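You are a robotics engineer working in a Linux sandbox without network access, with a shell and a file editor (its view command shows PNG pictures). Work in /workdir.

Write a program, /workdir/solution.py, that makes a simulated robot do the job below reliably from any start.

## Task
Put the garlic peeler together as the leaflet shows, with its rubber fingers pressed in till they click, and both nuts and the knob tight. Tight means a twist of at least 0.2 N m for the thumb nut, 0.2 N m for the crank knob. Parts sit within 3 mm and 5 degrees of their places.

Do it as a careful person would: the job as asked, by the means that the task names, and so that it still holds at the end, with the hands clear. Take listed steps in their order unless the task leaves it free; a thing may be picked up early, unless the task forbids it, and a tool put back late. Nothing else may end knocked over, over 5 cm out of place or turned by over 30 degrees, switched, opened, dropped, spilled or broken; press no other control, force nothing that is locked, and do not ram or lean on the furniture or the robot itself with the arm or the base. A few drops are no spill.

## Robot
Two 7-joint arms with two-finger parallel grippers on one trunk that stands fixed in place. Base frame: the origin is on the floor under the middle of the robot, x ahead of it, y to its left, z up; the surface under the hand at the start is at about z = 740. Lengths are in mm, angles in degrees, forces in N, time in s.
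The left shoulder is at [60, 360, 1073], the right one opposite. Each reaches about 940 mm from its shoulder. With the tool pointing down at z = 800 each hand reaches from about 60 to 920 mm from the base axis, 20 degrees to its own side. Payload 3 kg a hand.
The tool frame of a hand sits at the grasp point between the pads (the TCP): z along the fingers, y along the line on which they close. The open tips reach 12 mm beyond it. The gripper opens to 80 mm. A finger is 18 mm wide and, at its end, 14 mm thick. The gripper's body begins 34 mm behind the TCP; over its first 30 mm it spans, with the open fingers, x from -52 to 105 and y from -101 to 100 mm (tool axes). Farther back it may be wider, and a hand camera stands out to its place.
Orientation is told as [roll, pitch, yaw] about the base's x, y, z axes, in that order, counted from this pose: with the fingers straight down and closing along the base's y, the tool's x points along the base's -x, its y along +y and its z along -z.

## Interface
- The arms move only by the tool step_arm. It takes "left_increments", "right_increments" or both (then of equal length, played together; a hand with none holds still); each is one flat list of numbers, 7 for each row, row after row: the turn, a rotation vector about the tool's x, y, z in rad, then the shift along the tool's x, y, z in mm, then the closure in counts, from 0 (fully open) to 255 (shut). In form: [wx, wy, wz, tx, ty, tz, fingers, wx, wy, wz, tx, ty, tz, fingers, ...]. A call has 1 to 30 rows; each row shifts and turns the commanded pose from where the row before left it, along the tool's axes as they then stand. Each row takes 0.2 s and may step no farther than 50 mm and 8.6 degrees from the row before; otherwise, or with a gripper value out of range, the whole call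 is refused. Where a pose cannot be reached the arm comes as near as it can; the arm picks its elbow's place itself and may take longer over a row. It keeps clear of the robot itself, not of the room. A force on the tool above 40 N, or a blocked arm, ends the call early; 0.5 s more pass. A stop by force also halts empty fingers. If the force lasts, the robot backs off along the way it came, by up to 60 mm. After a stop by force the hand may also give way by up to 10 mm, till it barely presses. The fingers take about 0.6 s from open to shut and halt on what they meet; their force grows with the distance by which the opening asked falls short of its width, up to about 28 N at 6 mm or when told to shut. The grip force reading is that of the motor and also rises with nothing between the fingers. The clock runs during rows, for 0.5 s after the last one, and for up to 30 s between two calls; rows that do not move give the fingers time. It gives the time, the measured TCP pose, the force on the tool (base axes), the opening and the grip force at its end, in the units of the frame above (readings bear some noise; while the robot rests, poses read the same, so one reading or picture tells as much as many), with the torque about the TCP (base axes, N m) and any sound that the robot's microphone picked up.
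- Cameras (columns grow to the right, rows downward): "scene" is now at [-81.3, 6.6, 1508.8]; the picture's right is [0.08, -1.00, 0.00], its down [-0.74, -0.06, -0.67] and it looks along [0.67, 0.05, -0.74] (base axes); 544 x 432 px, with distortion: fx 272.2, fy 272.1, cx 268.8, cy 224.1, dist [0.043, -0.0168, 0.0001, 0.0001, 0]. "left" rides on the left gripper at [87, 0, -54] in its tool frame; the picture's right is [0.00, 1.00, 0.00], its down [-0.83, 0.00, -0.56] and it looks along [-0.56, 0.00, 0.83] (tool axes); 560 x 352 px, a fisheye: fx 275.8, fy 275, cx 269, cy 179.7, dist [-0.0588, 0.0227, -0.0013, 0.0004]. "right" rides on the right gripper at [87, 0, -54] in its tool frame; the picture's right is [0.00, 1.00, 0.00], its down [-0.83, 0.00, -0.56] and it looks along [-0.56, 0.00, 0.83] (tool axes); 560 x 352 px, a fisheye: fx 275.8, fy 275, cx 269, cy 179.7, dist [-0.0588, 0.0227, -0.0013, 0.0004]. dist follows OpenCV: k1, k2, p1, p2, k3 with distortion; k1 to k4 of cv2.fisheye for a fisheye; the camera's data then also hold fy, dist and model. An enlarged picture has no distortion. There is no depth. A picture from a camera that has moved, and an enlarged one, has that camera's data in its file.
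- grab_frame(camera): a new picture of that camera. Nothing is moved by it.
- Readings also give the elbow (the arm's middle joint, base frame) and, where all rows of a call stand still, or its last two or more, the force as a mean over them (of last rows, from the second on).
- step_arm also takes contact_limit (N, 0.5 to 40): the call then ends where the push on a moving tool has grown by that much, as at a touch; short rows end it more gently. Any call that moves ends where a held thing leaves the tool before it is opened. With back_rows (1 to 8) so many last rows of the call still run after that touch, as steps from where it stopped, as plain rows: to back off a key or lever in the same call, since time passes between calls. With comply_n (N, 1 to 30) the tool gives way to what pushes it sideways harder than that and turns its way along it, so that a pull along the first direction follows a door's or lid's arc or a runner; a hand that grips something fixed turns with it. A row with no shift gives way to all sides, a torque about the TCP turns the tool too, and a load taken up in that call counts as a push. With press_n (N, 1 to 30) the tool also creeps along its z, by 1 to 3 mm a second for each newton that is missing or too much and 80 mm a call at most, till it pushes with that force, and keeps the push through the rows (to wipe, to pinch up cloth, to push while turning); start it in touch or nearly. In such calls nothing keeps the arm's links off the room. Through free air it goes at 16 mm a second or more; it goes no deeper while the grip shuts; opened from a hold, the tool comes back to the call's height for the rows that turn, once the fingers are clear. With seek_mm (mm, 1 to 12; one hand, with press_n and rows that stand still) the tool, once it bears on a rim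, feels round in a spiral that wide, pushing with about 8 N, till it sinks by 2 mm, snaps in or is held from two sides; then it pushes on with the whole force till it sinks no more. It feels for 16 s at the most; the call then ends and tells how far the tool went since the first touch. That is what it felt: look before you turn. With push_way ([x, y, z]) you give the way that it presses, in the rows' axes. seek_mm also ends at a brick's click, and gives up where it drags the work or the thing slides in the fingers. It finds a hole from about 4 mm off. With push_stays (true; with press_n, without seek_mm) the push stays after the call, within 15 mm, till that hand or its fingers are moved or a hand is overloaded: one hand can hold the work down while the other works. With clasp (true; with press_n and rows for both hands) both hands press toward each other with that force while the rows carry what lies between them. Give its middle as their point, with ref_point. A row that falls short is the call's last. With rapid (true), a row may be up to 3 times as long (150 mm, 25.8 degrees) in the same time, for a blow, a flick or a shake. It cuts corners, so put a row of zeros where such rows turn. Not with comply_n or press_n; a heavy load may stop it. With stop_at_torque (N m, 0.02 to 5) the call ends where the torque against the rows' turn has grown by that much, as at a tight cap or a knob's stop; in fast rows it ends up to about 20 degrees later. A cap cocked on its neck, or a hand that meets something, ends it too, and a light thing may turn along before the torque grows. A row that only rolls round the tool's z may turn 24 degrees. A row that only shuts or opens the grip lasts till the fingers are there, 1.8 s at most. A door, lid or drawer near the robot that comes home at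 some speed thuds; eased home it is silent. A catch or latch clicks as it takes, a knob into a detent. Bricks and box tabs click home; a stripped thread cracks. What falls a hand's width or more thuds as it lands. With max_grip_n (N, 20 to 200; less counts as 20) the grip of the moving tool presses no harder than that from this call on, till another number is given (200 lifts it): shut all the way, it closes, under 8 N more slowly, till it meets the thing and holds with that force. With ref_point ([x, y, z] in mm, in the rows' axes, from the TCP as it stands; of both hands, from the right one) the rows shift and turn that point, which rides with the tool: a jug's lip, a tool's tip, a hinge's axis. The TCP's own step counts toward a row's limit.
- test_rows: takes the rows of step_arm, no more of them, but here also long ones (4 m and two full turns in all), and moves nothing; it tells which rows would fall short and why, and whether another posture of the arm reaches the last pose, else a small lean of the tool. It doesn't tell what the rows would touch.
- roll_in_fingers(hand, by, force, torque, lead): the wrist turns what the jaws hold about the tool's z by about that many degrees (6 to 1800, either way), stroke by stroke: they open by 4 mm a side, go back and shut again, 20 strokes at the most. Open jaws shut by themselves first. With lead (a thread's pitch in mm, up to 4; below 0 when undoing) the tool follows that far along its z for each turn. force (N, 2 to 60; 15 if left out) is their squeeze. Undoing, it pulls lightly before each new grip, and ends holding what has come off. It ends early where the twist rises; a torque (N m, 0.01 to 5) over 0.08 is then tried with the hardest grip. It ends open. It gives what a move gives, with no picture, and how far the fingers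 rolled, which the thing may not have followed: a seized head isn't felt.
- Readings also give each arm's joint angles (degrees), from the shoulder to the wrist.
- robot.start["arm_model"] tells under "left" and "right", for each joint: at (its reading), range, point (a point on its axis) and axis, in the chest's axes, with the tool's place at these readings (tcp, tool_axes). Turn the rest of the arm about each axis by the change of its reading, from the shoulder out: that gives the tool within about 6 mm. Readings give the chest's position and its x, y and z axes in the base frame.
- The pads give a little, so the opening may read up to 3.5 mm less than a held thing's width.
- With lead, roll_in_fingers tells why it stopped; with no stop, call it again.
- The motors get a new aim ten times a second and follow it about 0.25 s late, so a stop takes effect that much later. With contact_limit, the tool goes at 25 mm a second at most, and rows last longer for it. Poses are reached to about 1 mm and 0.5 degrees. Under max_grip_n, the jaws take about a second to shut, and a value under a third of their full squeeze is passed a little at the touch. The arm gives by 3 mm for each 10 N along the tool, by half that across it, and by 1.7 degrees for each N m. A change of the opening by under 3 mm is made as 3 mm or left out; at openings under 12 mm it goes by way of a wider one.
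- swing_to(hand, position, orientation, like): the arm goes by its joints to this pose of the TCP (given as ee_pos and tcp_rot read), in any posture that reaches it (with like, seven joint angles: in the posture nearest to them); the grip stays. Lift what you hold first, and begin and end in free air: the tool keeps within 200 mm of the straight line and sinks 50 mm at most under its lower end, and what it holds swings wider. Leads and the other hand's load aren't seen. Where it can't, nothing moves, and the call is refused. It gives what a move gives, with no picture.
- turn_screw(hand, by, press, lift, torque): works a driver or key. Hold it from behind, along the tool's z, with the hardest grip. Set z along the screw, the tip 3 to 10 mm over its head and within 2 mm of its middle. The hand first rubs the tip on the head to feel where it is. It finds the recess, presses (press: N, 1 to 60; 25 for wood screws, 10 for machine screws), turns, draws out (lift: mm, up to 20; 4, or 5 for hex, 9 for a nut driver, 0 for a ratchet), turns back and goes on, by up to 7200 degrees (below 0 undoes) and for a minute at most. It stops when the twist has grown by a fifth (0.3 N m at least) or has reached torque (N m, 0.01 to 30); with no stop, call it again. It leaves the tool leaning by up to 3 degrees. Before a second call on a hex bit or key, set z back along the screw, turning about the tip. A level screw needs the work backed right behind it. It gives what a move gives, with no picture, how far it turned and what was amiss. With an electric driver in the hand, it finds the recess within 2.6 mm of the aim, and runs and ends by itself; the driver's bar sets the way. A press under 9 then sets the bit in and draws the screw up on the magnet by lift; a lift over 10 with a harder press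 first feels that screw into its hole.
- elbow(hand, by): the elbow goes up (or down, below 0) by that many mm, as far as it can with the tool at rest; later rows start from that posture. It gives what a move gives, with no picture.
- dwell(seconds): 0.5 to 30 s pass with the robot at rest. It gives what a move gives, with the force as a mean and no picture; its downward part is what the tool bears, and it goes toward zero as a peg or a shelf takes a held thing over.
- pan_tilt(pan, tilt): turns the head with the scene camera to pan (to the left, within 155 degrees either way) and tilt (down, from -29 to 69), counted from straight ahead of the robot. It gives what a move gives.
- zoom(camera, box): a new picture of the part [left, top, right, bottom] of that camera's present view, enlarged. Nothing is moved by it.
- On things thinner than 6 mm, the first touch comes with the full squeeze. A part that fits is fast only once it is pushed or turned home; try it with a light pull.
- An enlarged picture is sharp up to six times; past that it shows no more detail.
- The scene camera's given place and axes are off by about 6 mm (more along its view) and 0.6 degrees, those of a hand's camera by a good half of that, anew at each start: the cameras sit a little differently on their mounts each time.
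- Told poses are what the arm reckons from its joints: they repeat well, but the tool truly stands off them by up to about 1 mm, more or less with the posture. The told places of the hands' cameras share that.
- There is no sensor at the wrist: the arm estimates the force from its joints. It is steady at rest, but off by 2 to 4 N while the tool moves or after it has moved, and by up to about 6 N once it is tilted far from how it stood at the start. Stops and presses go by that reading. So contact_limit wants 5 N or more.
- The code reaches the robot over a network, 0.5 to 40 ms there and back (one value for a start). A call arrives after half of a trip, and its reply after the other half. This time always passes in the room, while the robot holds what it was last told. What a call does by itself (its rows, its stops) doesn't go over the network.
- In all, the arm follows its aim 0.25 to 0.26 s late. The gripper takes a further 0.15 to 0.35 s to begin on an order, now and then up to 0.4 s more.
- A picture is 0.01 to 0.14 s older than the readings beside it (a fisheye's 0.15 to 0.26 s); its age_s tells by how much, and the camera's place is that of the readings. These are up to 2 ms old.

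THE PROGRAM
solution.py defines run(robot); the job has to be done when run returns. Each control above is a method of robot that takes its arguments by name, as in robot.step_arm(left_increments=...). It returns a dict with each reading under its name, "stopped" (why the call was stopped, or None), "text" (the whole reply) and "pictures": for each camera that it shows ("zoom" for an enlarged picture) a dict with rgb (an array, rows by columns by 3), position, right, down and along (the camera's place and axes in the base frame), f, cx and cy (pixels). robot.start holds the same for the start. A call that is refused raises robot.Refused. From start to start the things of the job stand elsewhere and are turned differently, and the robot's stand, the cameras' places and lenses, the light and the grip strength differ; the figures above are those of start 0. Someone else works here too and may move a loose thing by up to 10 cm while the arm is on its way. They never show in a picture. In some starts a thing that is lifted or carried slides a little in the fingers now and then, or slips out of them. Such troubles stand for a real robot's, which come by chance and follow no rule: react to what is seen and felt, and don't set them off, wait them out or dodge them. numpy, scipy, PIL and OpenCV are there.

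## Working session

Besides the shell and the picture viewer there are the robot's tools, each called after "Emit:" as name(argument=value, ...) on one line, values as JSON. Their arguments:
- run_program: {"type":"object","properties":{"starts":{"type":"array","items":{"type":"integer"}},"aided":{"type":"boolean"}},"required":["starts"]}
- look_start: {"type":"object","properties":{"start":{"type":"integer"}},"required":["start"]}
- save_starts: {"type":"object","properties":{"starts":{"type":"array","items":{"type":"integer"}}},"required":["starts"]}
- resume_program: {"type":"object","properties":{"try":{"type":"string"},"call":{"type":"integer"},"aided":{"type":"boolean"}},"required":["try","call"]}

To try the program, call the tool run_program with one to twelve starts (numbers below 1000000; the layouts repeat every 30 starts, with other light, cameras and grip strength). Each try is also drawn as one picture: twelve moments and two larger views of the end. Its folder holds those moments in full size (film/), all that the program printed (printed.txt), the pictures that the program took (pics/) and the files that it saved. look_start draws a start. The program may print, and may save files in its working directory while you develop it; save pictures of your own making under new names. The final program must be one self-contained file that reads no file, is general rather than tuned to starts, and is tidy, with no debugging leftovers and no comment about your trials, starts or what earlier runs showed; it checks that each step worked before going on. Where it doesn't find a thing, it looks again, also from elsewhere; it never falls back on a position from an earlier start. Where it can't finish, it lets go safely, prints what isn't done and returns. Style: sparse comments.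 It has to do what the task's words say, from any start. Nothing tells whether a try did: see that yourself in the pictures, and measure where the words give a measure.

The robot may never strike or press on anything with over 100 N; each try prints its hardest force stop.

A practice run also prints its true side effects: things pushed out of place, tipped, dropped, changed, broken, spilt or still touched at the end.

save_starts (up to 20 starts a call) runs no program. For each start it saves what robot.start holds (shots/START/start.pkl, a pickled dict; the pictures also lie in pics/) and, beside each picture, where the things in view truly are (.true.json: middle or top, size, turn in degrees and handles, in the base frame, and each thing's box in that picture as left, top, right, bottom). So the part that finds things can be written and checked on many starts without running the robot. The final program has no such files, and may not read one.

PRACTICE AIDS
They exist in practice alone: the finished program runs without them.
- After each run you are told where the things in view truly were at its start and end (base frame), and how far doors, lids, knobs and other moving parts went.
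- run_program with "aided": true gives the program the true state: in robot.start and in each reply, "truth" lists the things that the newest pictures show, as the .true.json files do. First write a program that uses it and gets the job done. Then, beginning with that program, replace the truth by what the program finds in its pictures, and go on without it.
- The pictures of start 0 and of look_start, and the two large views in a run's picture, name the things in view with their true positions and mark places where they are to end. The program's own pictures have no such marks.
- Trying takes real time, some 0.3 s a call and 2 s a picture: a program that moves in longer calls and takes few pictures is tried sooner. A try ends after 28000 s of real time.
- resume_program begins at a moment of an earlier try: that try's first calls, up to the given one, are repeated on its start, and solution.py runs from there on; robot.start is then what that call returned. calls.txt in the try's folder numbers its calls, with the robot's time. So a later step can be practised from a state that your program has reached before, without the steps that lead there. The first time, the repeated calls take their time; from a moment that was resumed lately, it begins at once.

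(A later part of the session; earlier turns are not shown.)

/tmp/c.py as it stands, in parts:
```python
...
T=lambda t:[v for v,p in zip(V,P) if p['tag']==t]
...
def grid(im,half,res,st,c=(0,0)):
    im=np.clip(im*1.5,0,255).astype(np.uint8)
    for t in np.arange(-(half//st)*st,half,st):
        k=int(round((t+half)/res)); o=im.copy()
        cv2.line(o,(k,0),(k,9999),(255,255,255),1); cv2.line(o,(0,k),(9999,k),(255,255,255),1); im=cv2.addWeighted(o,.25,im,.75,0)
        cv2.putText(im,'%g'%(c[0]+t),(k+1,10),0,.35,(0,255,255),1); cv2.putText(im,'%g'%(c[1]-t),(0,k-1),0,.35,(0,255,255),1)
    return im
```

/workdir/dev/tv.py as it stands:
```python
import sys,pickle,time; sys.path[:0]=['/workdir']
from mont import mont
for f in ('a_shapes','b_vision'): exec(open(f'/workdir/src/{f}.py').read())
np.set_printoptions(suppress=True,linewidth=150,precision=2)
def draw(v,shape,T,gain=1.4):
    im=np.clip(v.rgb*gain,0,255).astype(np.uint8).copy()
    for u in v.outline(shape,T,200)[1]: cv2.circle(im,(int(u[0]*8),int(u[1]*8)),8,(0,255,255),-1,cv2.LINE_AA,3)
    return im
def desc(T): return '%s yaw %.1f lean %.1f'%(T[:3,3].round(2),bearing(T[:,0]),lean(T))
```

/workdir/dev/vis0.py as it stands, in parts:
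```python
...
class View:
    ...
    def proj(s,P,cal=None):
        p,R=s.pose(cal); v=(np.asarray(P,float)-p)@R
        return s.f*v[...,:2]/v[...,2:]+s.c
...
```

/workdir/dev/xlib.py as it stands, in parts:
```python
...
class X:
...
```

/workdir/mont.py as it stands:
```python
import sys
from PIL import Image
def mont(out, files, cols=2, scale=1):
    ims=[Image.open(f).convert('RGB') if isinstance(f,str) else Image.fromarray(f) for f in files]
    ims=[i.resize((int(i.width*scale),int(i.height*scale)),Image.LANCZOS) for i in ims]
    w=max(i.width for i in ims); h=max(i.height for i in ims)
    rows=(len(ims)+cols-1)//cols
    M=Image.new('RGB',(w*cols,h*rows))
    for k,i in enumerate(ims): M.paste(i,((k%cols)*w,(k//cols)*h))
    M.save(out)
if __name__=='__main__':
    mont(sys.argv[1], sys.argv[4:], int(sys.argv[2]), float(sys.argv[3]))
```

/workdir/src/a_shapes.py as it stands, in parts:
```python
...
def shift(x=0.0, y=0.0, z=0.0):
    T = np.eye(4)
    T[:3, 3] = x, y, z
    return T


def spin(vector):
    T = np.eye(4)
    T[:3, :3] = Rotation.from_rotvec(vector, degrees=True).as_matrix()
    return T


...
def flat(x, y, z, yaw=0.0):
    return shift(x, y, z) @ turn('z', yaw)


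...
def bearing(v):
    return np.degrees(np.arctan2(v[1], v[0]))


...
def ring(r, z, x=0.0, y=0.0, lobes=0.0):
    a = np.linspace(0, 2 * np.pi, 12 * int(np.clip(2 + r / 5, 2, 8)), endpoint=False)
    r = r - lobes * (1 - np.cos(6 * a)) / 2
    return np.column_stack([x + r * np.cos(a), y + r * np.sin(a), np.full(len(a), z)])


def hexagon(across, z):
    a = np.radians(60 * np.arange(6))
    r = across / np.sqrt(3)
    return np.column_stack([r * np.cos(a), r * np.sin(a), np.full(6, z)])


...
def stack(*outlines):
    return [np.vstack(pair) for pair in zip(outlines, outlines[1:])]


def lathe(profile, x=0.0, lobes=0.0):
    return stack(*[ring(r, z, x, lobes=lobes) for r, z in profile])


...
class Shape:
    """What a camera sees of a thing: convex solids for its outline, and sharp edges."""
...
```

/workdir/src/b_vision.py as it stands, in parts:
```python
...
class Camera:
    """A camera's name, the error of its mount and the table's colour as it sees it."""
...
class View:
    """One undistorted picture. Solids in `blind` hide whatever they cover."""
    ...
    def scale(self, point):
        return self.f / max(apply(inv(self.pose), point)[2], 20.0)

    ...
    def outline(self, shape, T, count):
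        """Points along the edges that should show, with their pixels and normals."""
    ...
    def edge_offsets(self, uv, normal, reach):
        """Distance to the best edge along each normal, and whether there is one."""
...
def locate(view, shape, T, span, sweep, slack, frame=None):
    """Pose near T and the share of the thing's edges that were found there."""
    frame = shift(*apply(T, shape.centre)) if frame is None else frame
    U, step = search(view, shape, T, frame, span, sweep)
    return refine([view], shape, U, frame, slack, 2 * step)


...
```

View /workdir/start0/pics/000_scene.png

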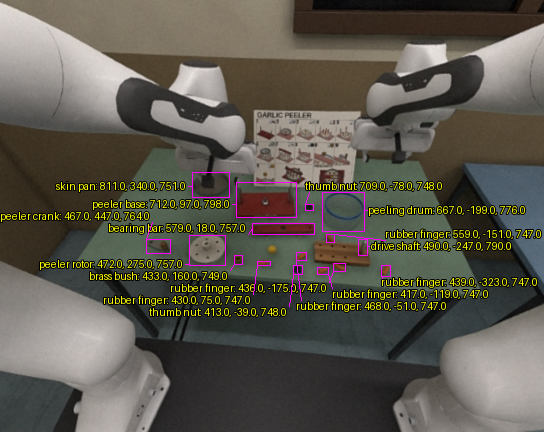

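```bash
cd /workdir && cat dev/e3.py dev/e4.py dev/e5.py; cat /tmp/c.py; cat dev/vis0.py; python -c "
import json
t=json.load(open('shots/0/pics/000_scene.true.json')) if __import__('os').path.exists('shots/0/pics/000_scene.true.json') else None
print(json.dumps(t)[:3500])
"; ls shots/0 shots/0/pics
```

```text
def run(robot):
    x=X(robot)
    L='left';Rr='right'
    for yaw,tilt,d in ((0,0,200),(-70,0,200),(70,0,200),(0,30,200),(0,-20,260)):
        view(x,L,[472,275,757],d,yaw,tilt); look(x,L,[472,275,757],72,'rotor'); look(x,L,[472,275,768],22,'hub')
    for name,pt,rad in (('crank',[467,447,760],60),('bush',[433,160,749],22),('knob',[495,45,749],35),('finger',[430,75,747],28)):
        for yaw,tilt,d in ((0,0,190),(70,30,170),(-30,-25,280)):
            view(x,L,pt,d,yaw,tilt); look(x,L,pt,rad,name)
    x.go(L,[600,300,1000],ori(0))
    for yaw,tilt,d in ((0,0,240),(60,25,240),(0,-25,340)):
        view(x,L,[811,340,750],d,yaw,tilt); look(x,L,[811,340,750],90,'pan')
    for yaw,tilt,d in ((0,0,270),(30,0,290),(-30,0,290),(0,-25,380)):
        view(x,L,[712,97,780],d,yaw,tilt); look(x,L,[712,97,790],140,'base'); look(x,L,[712,97,765],25,'pin')
        look(x,L,[700,194,845],25,'post')
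    for yaw,tilt,d in ((0,0,250),(20,25,250)):
        view(x,L,[579,18,760],d,yaw,tilt); look(x,L,[579,18,760],125,'bar'); look(x,L,[579,18,760],25,'barmid')
    x.go(L,[500,300,1000],ori(0))
    for name,pt,rad in (('block',[490,-190,760],100),('shaft',[490,-247,800],55),('drum',[667,-199,776],90),('nut',[413,-39,748],22)):
        for yaw,tilt,d in ((0,0,240),(60,25,240),(-40,-15,330)):
            view(x,Rr,pt,d,yaw,tilt); look(x,Rr,pt,rad,name)
            if name=='shaft': look(x,Rr,[490,-247,820],20,'shafttop')
    x.go(Rr,[550,-100,900],ori(0))
    p0,R0=x.pose(Rr); cp=p0.copy()
    rng=np.random.default_rng(0); log=[]
    for k in range(40):
        d=rng.normal(size=3)*[.3,1,3,15][k//10]; d=np.clip(d,-25,25)
        x.step(Rr,[0,0,0]+[float(v) for v in D0@d]+[0]+[0]*21); cp+=d
        p,R=x.pose(Rr); print(np.round(d,1),np.round(p-cp,1),x.last['right_tcp_rot'],x.last['right_force'])
    x.save()
def run(robot):
    x=X(robot); L='left';Rr='right'
    r=robot.test_rows(left_increments=[0,0,0,-600,0,0,0]); print(r)
    r=robot.test_rows(left_increments=[0,0,0,-50,0,0,0,0,0,3,0,0,0,0]); print(r)
    r=robot.test_rows(left_increments=[0,0,0,-50,0,0,0,0,0,-3,0,0,0,0]); print(r)
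    x.go(L,[250,720,1100],ori(30)); x.go(Rr,[250,-720,1100],ori(-30))
    for pan,t in ((70,40),(-70,40),(4,50)):
        robot.pan_tilt(pan=pan,tilt=t); x.snap('scene')
    x.go(Rr,[468,-51,900],ori(-46),g=165)
    c=np.array([468,-51,753.5])-9*np.array([np.cos(np.radians(-46)),np.sin(np.radians(-46)),0])
    x.go(Rr,c+[0,0,40],ori(-46)); x.go(Rr,c,ori(-46),contact_limit=8)
    x.g[Rr]=255; r=x.step(Rr,[0,0,0,0,0,0,255]); print(r['right_grip_width'],r['right_gripper_force'],r['t'])
    x.go(Rr,c+[0,0,140],ori(-46)); look(x,Rr,x.pose(Rr)[0],30,'a')
    H=np.array([470,30,890.])
    x.go(Rr,H,ori(90,-45)); print(x.last['right_joint angles'])
    RA=ori(90,-45); RB=ori(-90,-45)
    T=H+RA@[-23,0,6.5]
    x.go(L,T-RB@[0,0,150],RB,g=165); x.go(L,T-RB@[0,0,40],RB); look(x,L,T,45,'b');  x.snap('scene',[210,170,330,270])
    r=x.go(L,T,RB,contact_limit=8); print(r['text']); look(x,L,T,35,'b'); x.snap('scene',[210,170,330,270])
    x.g[L]=255; r=x.step(L,[0,0,0,0,0,0,255]); print(r['left_grip_width'],r['left_force'],r['right_force'],r['right_grip_width'])
    x.g[Rr]=165; r=x.step(Rr,[0,0,0,0,0,0,165]);print(r['left_grip_width'],r['left_force'],r['right_force'],r['right_grip_width'])
    x.go(Rr,H+RA@[0,0,-50],RA); look(x,L,T+RB@[0,0,15],30,'b'); look(x,Rr,T+RB@[0,0,15],30,'b')
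    x.save()
def run(robot):
    x=X(robot); L='left';Rr='right'
    a=x.rows(L,[250,700,1100],ori(30)); x.step(L,a); x.step(Rr,x.rows(Rr,[250,-700,1100],ori(-30)))
    robot.pan_tilt(pan=3,tilt=50); robot.dwell(seconds=.5); p=x.snap('scene')
    R=np.column_stack([p['right'],p['down'],p['along']])
    for x0,x1 in ((190,560),(540,980)):
        for y0,y1 in ((-660,-180),(-200,280),(260,740)):
            v=(np.array([[a,b,z] for a in(x0,x1) for b in (y0,y1) for z in (740,800)])-p['position'])@R
            u=p['f']*v[:,:2]/v[:,2:]+[p['cx'],p['cy']]
            x.snap('scene',list(np.maximum(u.min(0)-2,0))+list(np.minimum(u.max(0)+2,[544,432])))
    x.save()
import sys; sys.path[:0]=['/workdir','/workdir/dev']
from vis0 import *; from mont import mont
np.set_printoptions(suppress=True,linewidth=150)
P=pickle.load(open('runs/005_start0/pics.pkl','rb')); V=[View(p) for p in P]
CAL.update(pickle.load(open('dev/cal0.pkl','rb')))
T=lambda t:[v for v,p in zip(V,P) if p['tag']==t]
def bh(x): 
    R=Rot.from_euler('z',x[3],degrees=True).as_matrix()
    return np.array([x[:3]+R@[a*22,b*40,0] for a in(-1,1) for b in (-1,0,1)])
def side(v,c,yaw,half,res,zc):
    # picture of the upright plane through c that faces the camera
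    p,R=v.pose(); d=np.array(c)-p[:2]; d/=np.linalg.norm(d); e=np.array([d[1],-d[0],0])
    g=np.arange(-half,half,res); X,Y=np.meshgrid(g,g)
    Pp=np.r_[c,zc]+X[...,None]*e-Y[...,None]*np.array([0,0,1.]); uv=v.proj(Pp).astype(np.float32)
    return cv2.remap(v.rgb,uv[...,0],uv[...,1],cv2.INTER_LINEAR)
def grid(im,half,res,st,c=(0,0)):
    im=np.clip(im*1.5,0,255).astype(np.uint8)
    for t in np.arange(-(half//st)*st,half,st):
        k=int(round((t+half)/res)); o=im.copy()
        cv2.line(o,(k,0),(k,9999),(255,255,255),1); cv2.line(o,(0,k),(9999,k),(255,255,255),1); im=cv2.addWeighted(o,.25,im,.75,0)
        cv2.putText(im,'%g'%(c[0]+t),(k+1,10),0,.35,(0,255,255),1); cv2.putText(im,'%g'%(c[1]-t),(0,k-1),0,.35,(0,255,255),1)
    return im
import numpy as np, cv2, pickle
from scipy.spatial.transform import Rotation as Rot
from scipy.optimize import least_squares
CAL={'left':np.zeros(6),'right':np.zeros(6),'scene':np.zeros(6)}
class View:
    def __init__(s,pic):
        s.rgb=pic['rgb']; s.cam=pic['cam']
        s.img=cv2.GaussianBlur(np.log(pic['rgb'].astype(np.float32)+12),(0,0),1.0)
        s.R0=np.column_stack([pic['right'],pic['down'],pic['along']]); s.p0=np.array(pic['position'],float)
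        s.f=pic['f']; s.c=np.array([pic['cx'],pic['cy']])
    def pose(s,cal=None):
        cal=CAL[s.cam] if cal is None else cal
        return s.p0+s.R0@cal[:3], s.R0@Rot.from_rotvec(np.radians(cal[3:6])).as_matrix()
    def proj(s,P,cal=None):
        p,R=s.pose(cal); v=(np.asarray(P,float)-p)@R
        return s.f*v[...,:2]/v[...,2:]+s.c
    def ray(s,uv):
        p,R=s.pose(); uv=np.asarray(uv,float)
        d=np.concatenate([(uv-s.c)/s.f,np.ones(uv.shape[:-1]+(1,))],-1)@R.T
        return p,d
    def onz(s,uv,z):
        p,d=s.ray(uv); return p+d*((z-p[2])/d[...,2:])
    def ortho(s,c,half,res):
        g=np.arange(-half,half,res); X,Y=np.meshgrid(g,g)
        P=np.stack([c[0]-Y,c[1]-X,0*X+c[2]],-1); uv=s.proj(P).astype(np.float32)
        return cv2.remap(s.rgb,uv[...,0],uv[...,1],cv2.INTER_LINEAR)
def circle(c,r,n=40,a0=0,a1=360):
    a=np.radians(np.linspace(a0,a1,n,endpoint=False))
    return np.array(c)+r*np.stack([np.cos(a),np.sin(a),0*a],1), np.stack([-np.sin(a),np.cos(a),0*a],1)
def seg(a,b,n=8):
    a=np.array(a,float);b=np.array(b,float);t=np.linspace(.15,.85,n)[:,None]
    return a+t*(b-a),np.tile((b-a)/np.linalg.norm(b-a),(n,1))
def hexa(c,af,yaw):
    v=[np.array(c)+af/np.sqrt(3)*np.array([np.cos(a),np.sin(a),0]) for a in np.radians(yaw+60*np.arange(7))]
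    return cat([seg(v[i],v[i+1]) for i in range(6)])
def cat(L): return np.concatenate([l[0] for l in L]),np.concatenate([l[1] for l in L])
def edges(v,P,T,rng,cal=None):
    u=v.proj(P,cal); t=v.proj(P+.1*T,cal)-u; t/=np.linalg.norm(t,axis=1)[:,None]; n=np.stack([t[:,1],-t[:,0]],1)
    s=np.arange(-rng-1,rng+1.01,.5); q=(u[:,None]+s[None,:,None]*n[:,None]).astype(np.float32)
    pr=cv2.remap(v.img,q[...,0],q[...,1],cv2.INTER_LINEAR,borderMode=cv2.BORDER_REPLICATE)
    g=np.linalg.norm(pr[:,2:]-pr[:,:-2],axis=2); k=np.argmax(g[:,1:-1]*np.exp(-.5*(s[2:-2]/rng)**2),1)+1; i=np.arange(len(k))
    a,b,c=g[i,k-1],g[i,k],g[i,k+1]; d=np.clip(.5*(a-c)/np.minimum(a-2*b+c,-1e-9),-1,1)
    H,W=v.img.shape[:2]
    ok=(b>.015)&(u[:,0]>2)&(u[:,1]>2)&(u[:,0]<W-3)&(u[:,1]<H-3)
    return u+(s[k+1]+.5*d)[:,None]*n,n,ok
def fit(views,model,x0,rngs=(20,12,6,3,2),calf=None,prior=None,verbose=True):
    x=np.array(x0,float)
    cf=(lambda x,v:None) if calf is None else calf
    for rng in rngs:
        E=[edges(v,*model(x,v),rng,cf(x,v)) for v in views]
        def res(x):
            r=[((v.proj(model(x,v)[0],cf(x,v))-e)*n).sum(1)[ok] for v,(e,n,ok) in zip(views,E)]
            if prior is not None: r.append(prior(x))
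            return np.concatenate(r)
        x=least_squares(res,x,loss='cauchy',f_scale=max(.5,rng/5)).x
    if verbose: print(np.round(x,2),'med px %.2f'%np.median(np.abs(res(x))))
    return x
def draw(v,P,cal=None):
    im=v.rgb.copy()
    for u in v.proj(P,cal): cv2.circle(im,(int(u[0]*8),int(u[1]*8)),8,(255,0,255),-1,cv2.LINE_AA,3)
    return im
{"time_s": 0.0, "things": [{"name": "peeler base", "centre": [712.0, 97.0, 798.0], "size": [230.0, 130.0, 116.0], "yaw": -83.0, "tilt": 0, "foot_top_z": [740.0, 856.0], "box": [236, 182, 296, 217]}, {"name": "skin pan", "centre": [811.0, 340.0, 751.0], "size": [154.0, 154.0, 22.0], "yaw": -99.0, "tilt": 0, "foot_top_z": [740.0, 762.0], "box": [192, 172, 229, 197]}, {"name": "peeler rotor", "centre": [472.0, 275.0, 757.0], "size": [122.0, 122.0, 35.0], "yaw": -104.0, "tilt": 0, "foot_top_z": [740.0, 775.0], "box": [189, 235, 225, 265]}, {"name": "drive shaft", "centre": [490.0, -247.0, 790.0], "size": [14.0, 14.0, 88.0], "yaw": -90.0, "tilt": 0, "foot_top_z": [746.0, 833.0], "box": [358, 239, 367, 255]}, {"name": "peeling drum", "centre": [667.0, -199.0, 776.0], "size": [137.0, 137.0, 73.0], "yaw": -91.0, "tilt": 0, "foot_top_z": [740.0, 813.0], "box": [322, 192, 364, 231]}, {"name": "bearing bar", "centre": [579.0, 18.0, 757.0], "size": [227.0, 38.0, 10.0], "yaw": -83.0, "tilt": 0, "foot_top_z": [752.0, 762.0], "box": [252, 223, 314, 234]}, {"name": "brass bush", "centre": [433.0, 160.0, 749.0], "size": [28.0, 28.0, 18.0], "yaw": 70.0, "tilt": 0, "foot_top_z": [740.0, 758.0], "box": [234, 255, 242, 264]}, {"name": "peeler crank", "centre": [467.0, 447.0, 764.0], "size": [90.0, 26.0, 48.0], "yaw": -112.0, "tilt": 0, "foot_top_z": [740.0, 788.0], "box": [146, 239, 170, 253]}, {"name": "rubber finger", "centre": [439.0, -323.0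, 747.0], "size": [15.0, 15.0, 40.0], "yaw": 146.0, "tilt": 92, "foot_top_z": [739.0, 755.0], "box": [381, 265, 390, 276]}, {"name": "rubber finger", "centre": [436.0, -175.0, 747.0], "size": [15.0, 15.0, 40.0], "yaw": -114.0, "tilt": 92, "foot_top_z": [739.0, 755.0], "box": [333, 263, 345, 271]}, {"name": "rubber finger", "centre": [417.0, -119.0, 747.0], "size": [15.0, 15.0, 40.0], "yaw": -59.0, "tilt": 92, "foot_top_z": [739.0, 755.0], "box": [317, 267, 328, 274]}, {"name": "rubber finger", "centre": [430.0, 75.0, 747.0], "size": [15.0, 15.0, 40.0], "yaw": 100.0, "tilt": 92, "foot_top_z": [739.0, 755.0], "box": [257, 261, 270, 265]}, {"name": "rubber finger", "centre": [468.0, -51.0, 747.0], "size": [15.0, 15.0, 40.0], "yaw": -46.0, "tilt": 92, "foot_top_z": [739.0, 755.0], "box": [296, 252, 306, 260]}, {"name": "rubber finger", "centre": [559.0, -151.0, 747.0], "size": [15.0, 15.0, 40.0], "yaw": -143.0, "tilt": 92, "foot_top_z": [739.0, 755.0], "box": [326, 234, 334, 242]}, {"name": "thumb nut", "centre": [413.0, -39.0, 748.0], "size": [28.0, 28.0, 16.0], "yaw": 113.0, "tilt": 0, "foot_top_z": [740.0, 756.0], "box": [293, 265, 302, 274]}, {"name": "thumb nut", "centre": [709.0, -78.0, 748.0], "size": [28.0, 28.0, 16.0], "yaw": 127.0, "tilt": 0, "foot_top_z": [740.0, 756.0], "box": [305, 204, 313, 210]}]}
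shots/0:
pics
start.pkl

shots/0/pics:
000_left.json
000_left.png
000_left.true.json
000_right.json
000_right.png
000_right.true.json
000_scene.json
000_scene.png
000_scene.true.json
```

```bash
cd /workdir && cat > /tmp/m1.py <<'E'
exec(open('/tmp/c.py').read())
ims=[]
for t in ('crank','knob','bush','nut','shafttop','block'):
    for v in T(t): ims.append(np.clip(v.rgb*1.5,0,255).astype(np.uint8))
mont('v/a.png',ims,6,0.5)
E
python /tmp/m1.py
```

```text
(no output)
```

View /workdir/v/a.png

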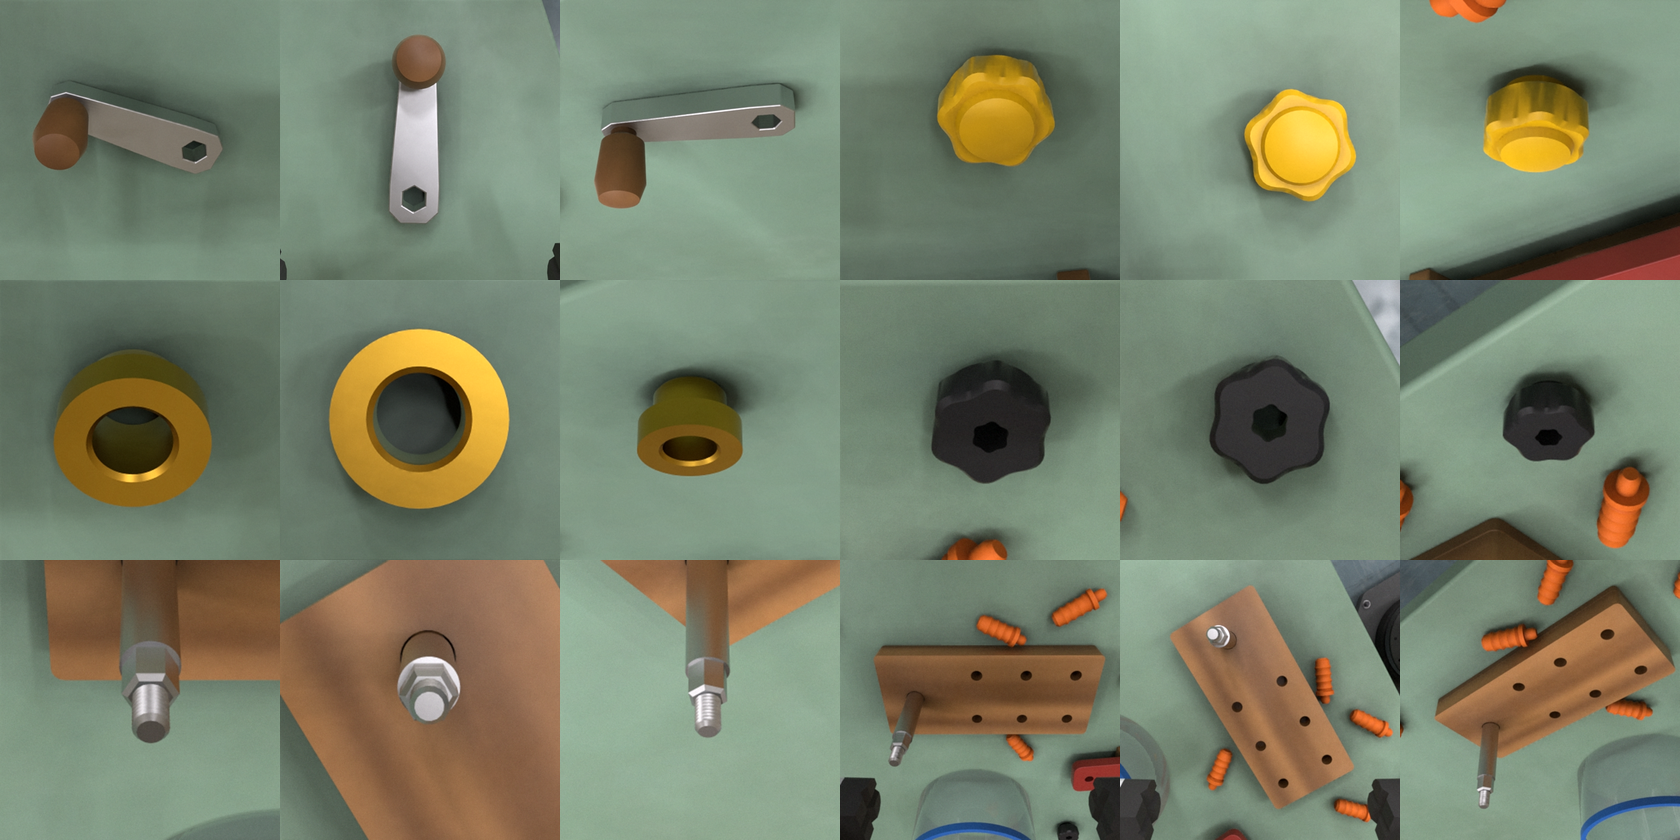

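```bash
cd /workdir && cat > /tmp/m2.py <<'E'
exec(open('/tmp/c.py').read())
def top(v,c,yaw,half,res):
    g=np.arange(-half,half,res); X,Y=np.meshgrid(g,g); a=np.radians(yaw)
    e=np.array([np.cos(a),np.sin(a),0]); n=np.array([-np.sin(a),np.cos(a),0])
    Pp=np.array(c)+X[...,None]*e-Y[...,None]*n; uv=v.proj(Pp).astype(np.float32)
    return cv2.remap(v.rgb,uv[...,0],uv[...,1],cv2.INTER_LINEAR)
ims=[]
ims.append(grid(top(T('crank')[1],[467,447,750],-112,50,.125),50,.125,5))
ims.append(grid(top(T('crank')[0],[467,447,750],-112,50,.125),50,.125,5))
ims.append(grid(top(T('block')[1],[490,-190,762],-90,100,.25),100,.25,10))
ims.append(grid(top(T('block')[0],[490,-190,762],-90,100,.25),100,.25,10))
mont('v/a.png',ims,2,1)
E
python /tmp/m2.py
```

```text
(no output)
```

View /workdir/v/a.png

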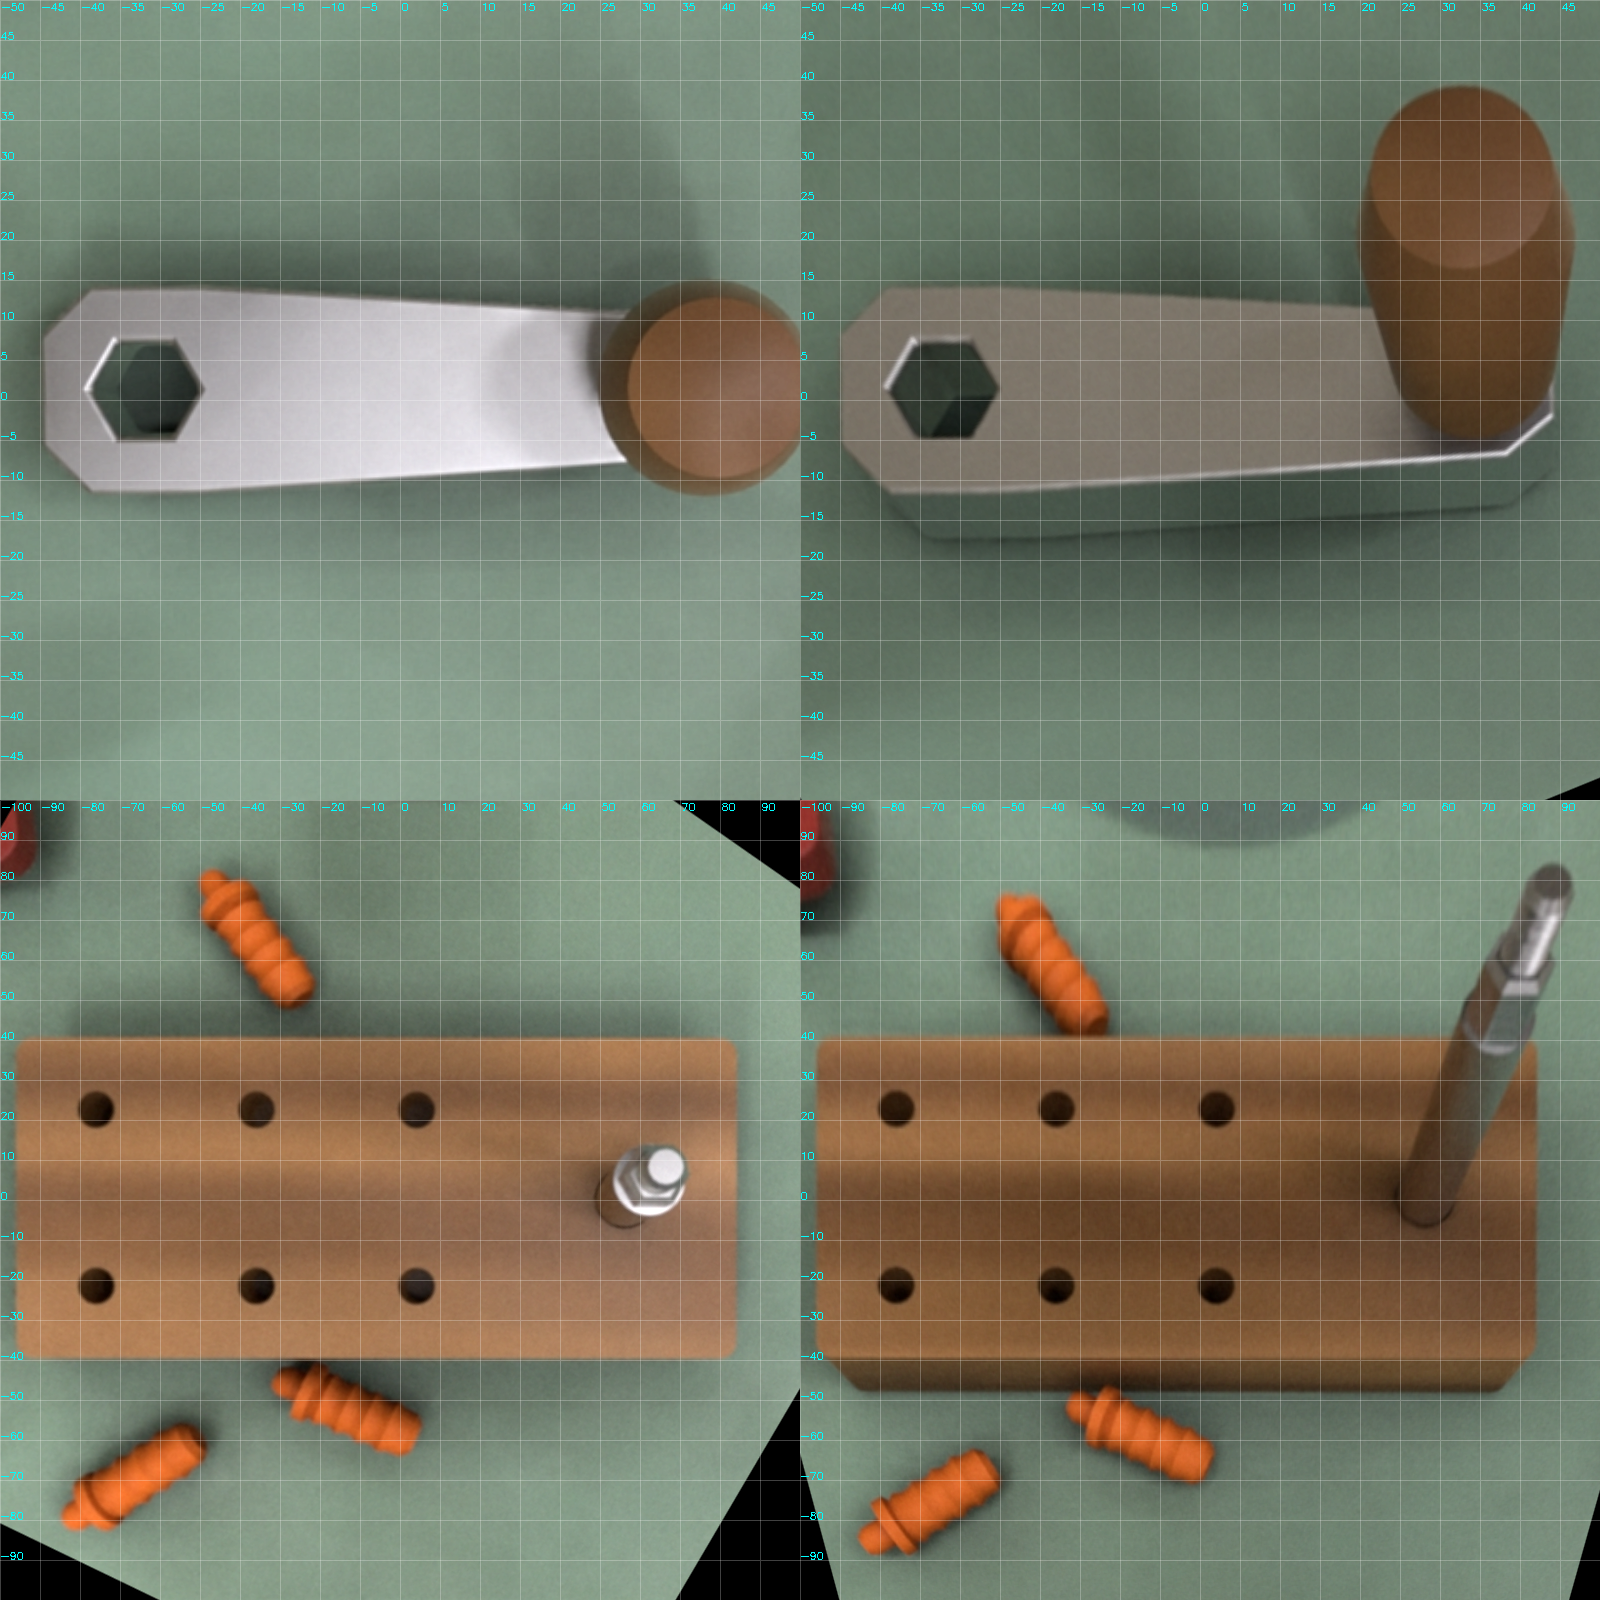

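```bash
cd /workdir && cat > dev/pf.py <<'E'
exec(open('/workdir/dev/tv.py').read())
from scipy.spatial import cKDTree
P=pickle.load(open('/workdir/runs/005_start0/pics.pkl','rb'))
CAL=pickle.load(open('/workdir/dev/cal0.pkl','rb'))
cams={n:Camera(n) for n in ('left','right')}
for n in cams: cams[n].mount=shift(*CAL[n][:3])@spin(CAL[n][3:])
V=[View(p,cams[p['cam']]) for p in P]
TG=lambda t:[v for v,p in zip(V,P) if p['tag']==t]
def pfit(views,make,x0,sig,reaches=(2.5,1.5,.8,.5,.4)):
    x0=np.array(x0,float); x=x0.copy(); sig=np.array(sig,float)
    for r in reaches:
        E=[]
        for v in views:
            pts,uv,n=v.outline(*make(x),400); sc=v.scale(pts.mean(0))
            g,ok=v.edge_offsets(uv,n,max(2,r*sc)); E.append(((uv+g[:,None]*n)[ok],n[ok],sc))
        def res(x):
            out=[]
            for v,(e,n,sc) in zip(views,E):
                pts,uv,m=v.outline(*make(x),1500)
                dd=lambda n:np.c_[n[:,0]**2-n[:,1]**2,2*n[:,0]*n[:,1]]*4
                k=cKDTree(np.c_[uv,dd(m)]).query(np.c_[e,dd(n)])[1]
                out.append(((e-uv[k])*m[k]).sum(1)*np.sign((m[k]*n).sum(1))/sc)
            return np.concatenate(out+[(x-x0)/sig*.1])
        for it in range(3):
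            r0=res(x); J=np.array([(res(x+d)-r0)/.05 for d in np.eye(len(x))*.05]).T
            w=1/(1+(r0/(r/3))**2); w[-len(x):]=1
            x=x-np.linalg.solve((J.T*w)@J+1e-3*np.eye(len(x)),(J.T*w)@r0)
    print(x.round(2),'med mm %.3f'%np.median(abs(res(x))))
    return x
E
cat > /tmp/m3.py <<'E'
exec(open('/workdir/dev/pf.py').read())
ims=[]
def crank(x):
    pl=np.array([(-12.7,-6.5),(-6.5,-12.6),(7,-12.6),(x[4],-x[5]),(x[6],-3),(x[6],3),(x[4],x[5]),(7,12.6),(-6.5,12.6),(-12.7,6.5)])
    return Shape(lathe([(x[7],x[8]),(x[9],x[10]),(x[11],48)],x[12]),[np.c_[pl,np.full(10,10)],hexagon(x[3],10),ring(x[11],48,x[12])]),flat(x[0],x[1],740,x[2])
x=pfit(TG('crank'),crank,[480.1,476.2,-112,12.6,70,8,76,8.5,15,11,40,9,66],[3]*13)
ims+=[draw(v,*crank(x)) for v in TG('crank')]
def knob(x):
    return Shape(lathe([(x[4],x[5]),(x[4],x[6]),(x[4]-x[10],x[6]+x[10])],lobes=x[3])+lathe([(x[7],x[6]),(x[7],x[11]),(x[8],x[9])])+lathe([(x[12],0),(x[12],x[5])]),[ring(x[8],x[9])]),flat(x[0],x[1],740,x[2])
U,s=locate(TG('knob')[1],SHAPES['knob'],flat(495,45,740),20,30,[9,9,1,.01,.01,20]); print(desc(U),s)
x=pfit(TG('knob'),knob,[U[0,3],U[1,3],bearing(U[:,0]),2.4,15,4,16,10.5,9.5,21,1,19,10],[3]*13)
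ims+=[draw(v,*knob(x)) for v in TG('knob')]
def shaft(x):
    return Shape(lathe([(x[3],17),(x[3],x[4])]) + stack(hexagon(x[5],x[4]), hexagon(x[5], x[6]), hexagon(x[7], x[8]))
                   + lathe([(x[9], x[8]), (x[9], x[10]), (x[11], x[12])]),
                   [hexagon(x[5], x[6]), hexagon(x[7], x[8]), ring(x[11], x[12])]),flat(x[0],x[1],746,x[2])
x=pfit(TG('shafttop')+TG('shaft'),shaft,[490,-247,-30,7,65,11.6,74,9.6,75.5,4,86,3,87.5],[3]*13,(1.5,1,.6,.4,.3))
ims+=[draw(v,*shaft(x)) for v in TG('shafttop')]
mont('v/a.png',ims,3,1)
E
time python /tmp/m3.py
```

```text
[ 480.14  476.19 -111.44   12.13   68.64    9.06   75.58   10.06   16.58   11.27   40.14    8.84   66.13] med mm 0.081
[485.43  49.13 739.95] yaw 25.7 lean 0.0 0.24305555555555555
[485.18  49.56  30.27   0.8   15.14   5.43  16.01   9.49   9.85  19.39  -4.3   20.55   8.72] med mm 0.063
[ 490.09 -246.71  -31.07    7.05   64.98   11.9    73.87    9.52   75.63    4.09   86.47    3.23   87.23] med mm 0.132
real	0m39.010s
user	0m37.734s
sys	0m1.584s
```

View /workdir/v/a.png

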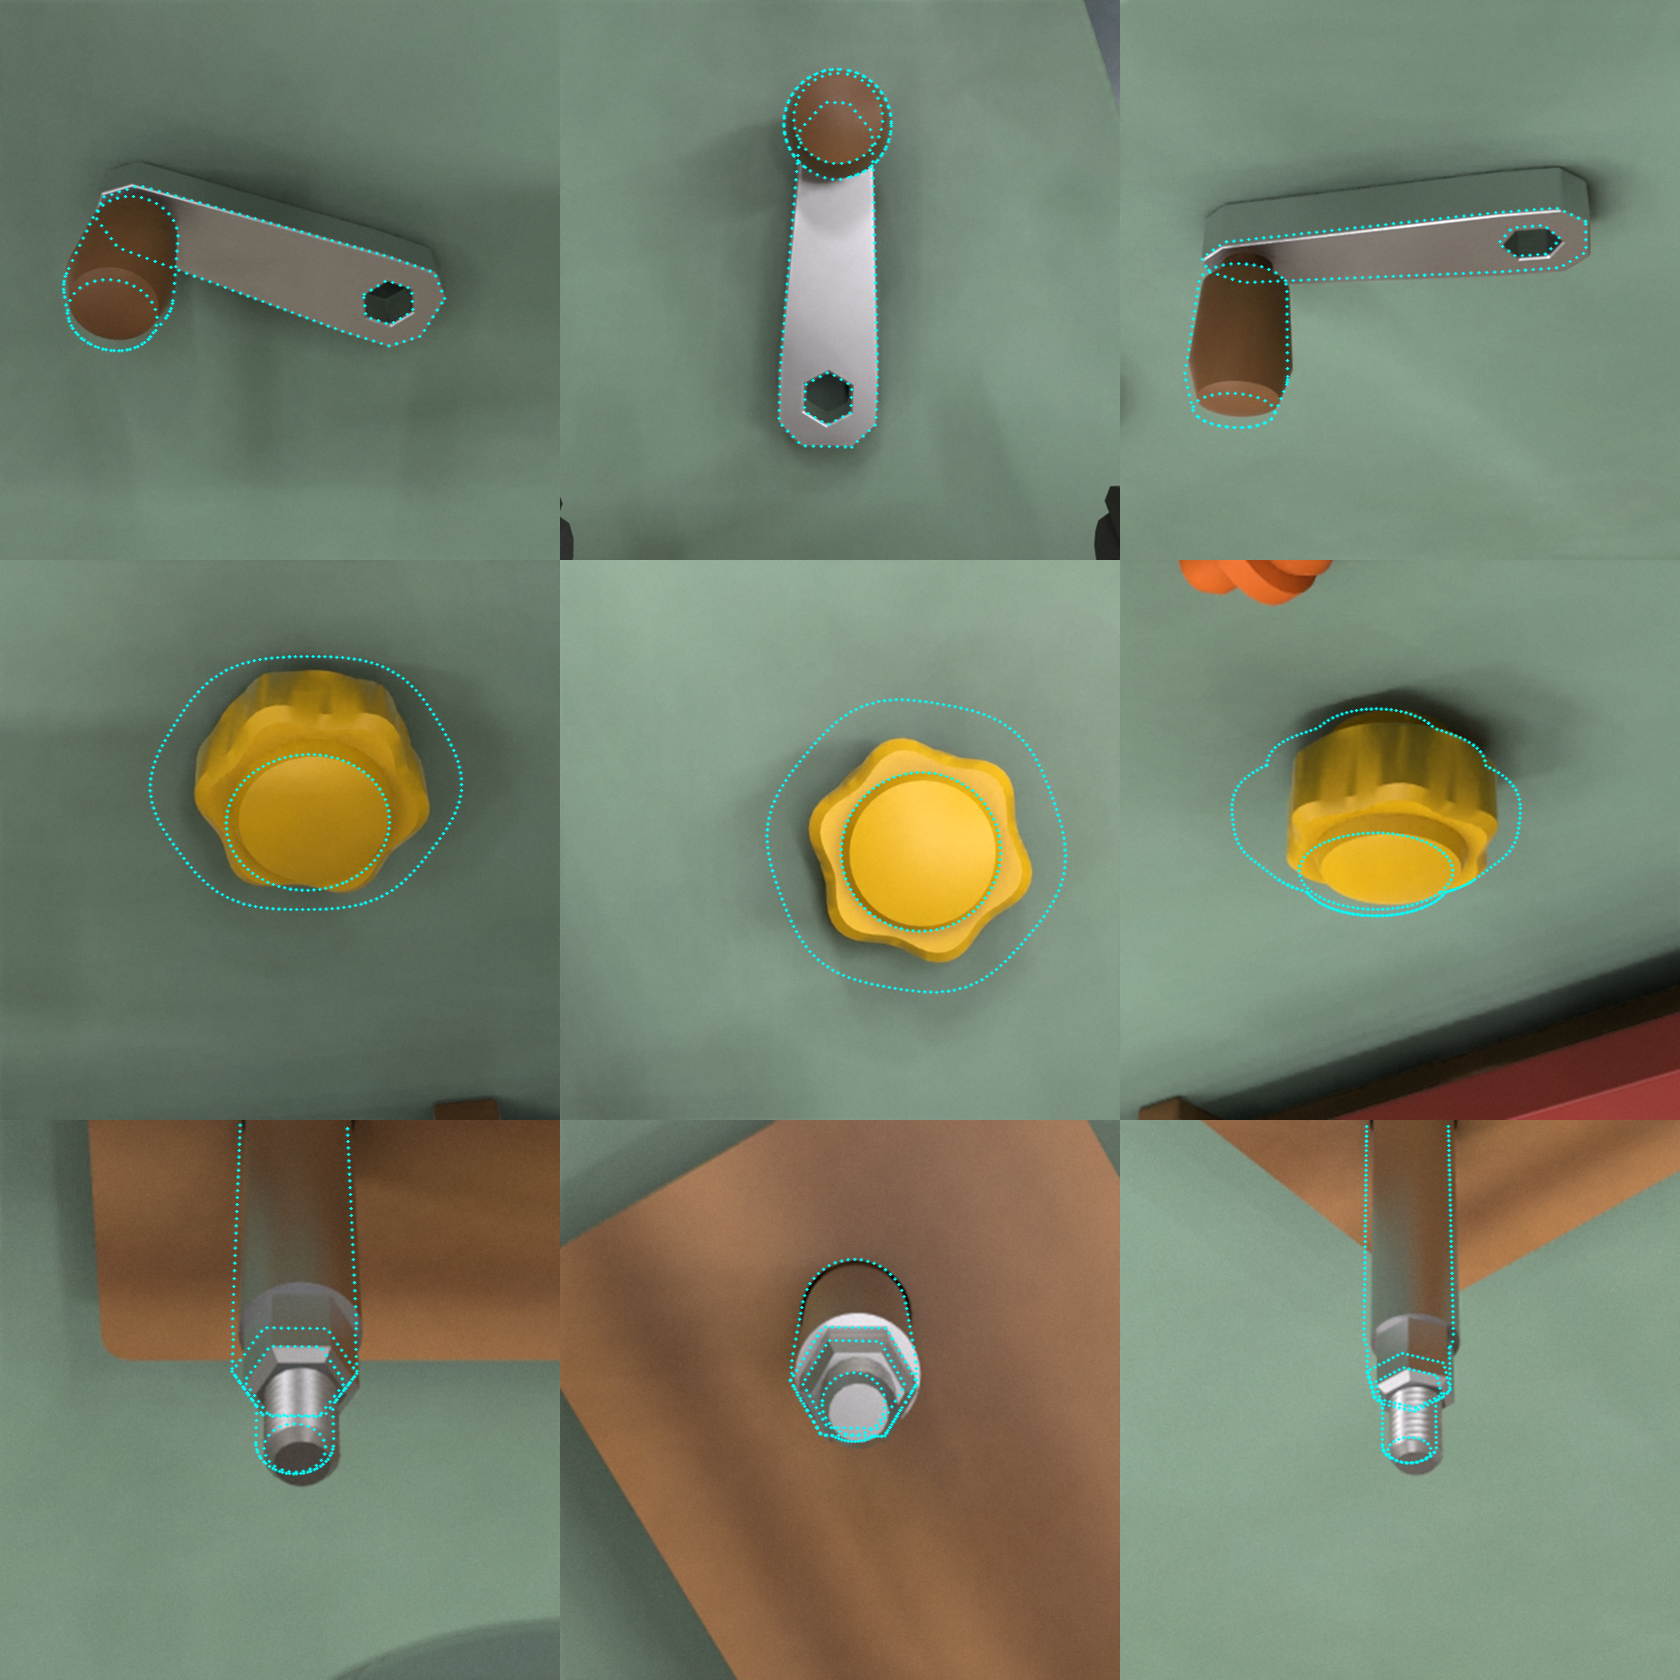

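```bash
cd /workdir && cat >> dev/pf.py <<'E'
def pfit2(views,make,x0,sig,reaches=(1.5,1,.6,.4,.3),vs=.6):
    n0=len(x0); x0=np.r_[x0,np.zeros(3*len(views))]; x=x0.copy(); sig=np.r_[sig,[vs]*3*len(views)]
    def mk(x,i): s,T=make(x[:n0]); return s,shift(*x[n0+3*i:n0+3*i+3])@T
    for r in reaches:
        E=[]
        for i,v in enumerate(views):
            pts,uv,n=v.outline(*mk(x,i),300); sc=v.scale(pts.mean(0))
            g,ok=v.edge_offsets(uv,n,max(2,r*sc)); E.append(((uv+g[:,None]*n)[ok],n[ok],sc))
        dd=lambda n:np.c_[n[:,0]**2-n[:,1]**2,2*n[:,0]*n[:,1]]*4
        def one(x,i):
            e,n,sc=E[i]; pts,uv,m=views[i].outline(*mk(x,i),500)
            k=cKDTree(np.c_[uv,dd(m)]).query(np.c_[e,dd(n)])[1]
            return ((e-uv[k])*m[k]).sum(1)*np.sign((m[k]*n).sum(1))/sc
        res=lambda x:np.concatenate([one(x,i) for i in range(len(views))]+[(x-x0)/sig*.4])
        for it in range(2):
            r0=res(x); J=np.clip(np.array([(res(x+d)-r0)/.05 for d in np.eye(len(x))*.05]).T,-4,4)
            w=1/(1+(r0/(r/3))**2); w[-len(x):]=1
            x=x-np.linalg.solve((J.T*w)@J+1e-3*np.eye(len(x)),(J.T*w)@r0)
    print(x[:n0].round(2),'|',x[n0:].round(1),'med mm %.3f'%np.median(abs(res(x))))
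    return [draw(v,*mk(x,i)) for i,v in enumerate(views)]
E
cat > /tmp/m3.py <<'E'
exec(open('/workdir/dev/pf.py').read())
ims=[]
def crank(x):
    pl=np.array([(-12.7,-6.5),(-6.5,-12.6),(7,-12.6),(x[4],-x[5]),(x[6],-3),(x[6],3),(x[4],x[5]),(7,12.6),(-6.5,12.6),(-12.7,6.5)])
    return Shape(lathe([(x[7],x[8]),(x[9],x[10]),(x[11],x[13])],x[12]),[np.c_[pl,np.full(10,10)],hexagon(x[3],10),ring(x[11],x[13],x[12])]),flat(x[0],x[1],740+x[14],x[2])
ims+=pfit2(TG('crank'),crank,[480.1,476.2,-111.5,12.4,69,8.5,76,9.5,15,11.3,38,9,66,46,0],[2]*15)
def knob(x):
    return Shape(lathe([(x[4],x[5]),(x[4],x[6]),(x[4]-1,x[6]+1)],lobes=x[3])+lathe([(x[7],x[6]),(x[7],x[10]),(x[8],x[9])]),[ring(x[8],x[9])]),flat(x[0],x[1],740,x[2])
ims+=pfit2(TG('knob'),knob,[485.2,49.5,bearing([1,0])+0,2.4,14,4,16,10,9,20,19],[1,1,20,.5,1,1,1,1,1,1,1])
def shaft(x):
    return Shape(lathe([(7,17),(7,x[4])]) + stack(hexagon(x[5],x[4]), hexagon(x[5], x[6]), hexagon(x[7], x[8]))
                   + lathe([(4, x[8]), (4, x[10]), (x[11], x[9])]),
                   [hexagon(x[5], x[6]), hexagon(x[7], x[8]), ring(x[11], x[9])]),flat(x[0],x[1],746+x[3],x[2])
ims+=pfit2(TG('shafttop'),shaft,[489.6,-247,-30,2,65,11.9,74,9.6,75.5,87.5,86.5,3],[2,2,3,2,2,1,1,1,1,.01,1,1])
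mont('v/a.png',ims,3,.8)
E
time python /tmp/m3.py
```

```text
[ 480.    476.39 -111.49   12.21   68.43    9.05   75.96    9.89   15.98   11.51   36.16    9.04   66.25   44.26    0.76] | [-0.3 -0.2 -0.2  0.1 -0.5 -0.2  0.2  0.8  0.4] med mm 0.060
[485.05  50.17   4.     0.21  13.13   5.23  16.39  10.89   9.07  19.43  18.7 ] | [-0.3  0.1 -0.1 -0.  -0.3 -0.3  0.2  0.5 -0.3] med mm 0.073
[    489.23    -247.       -30.05       1.95      65.        11.85      73.99       9.6       75.5  2958286.85      86.5        3.  ] | [-0.  0.  0. -0.  0. -0. -0.  0. -0.] med mm 0.000
real	0m12.038s
user	0m11.910s
sys	0m0.264s
```

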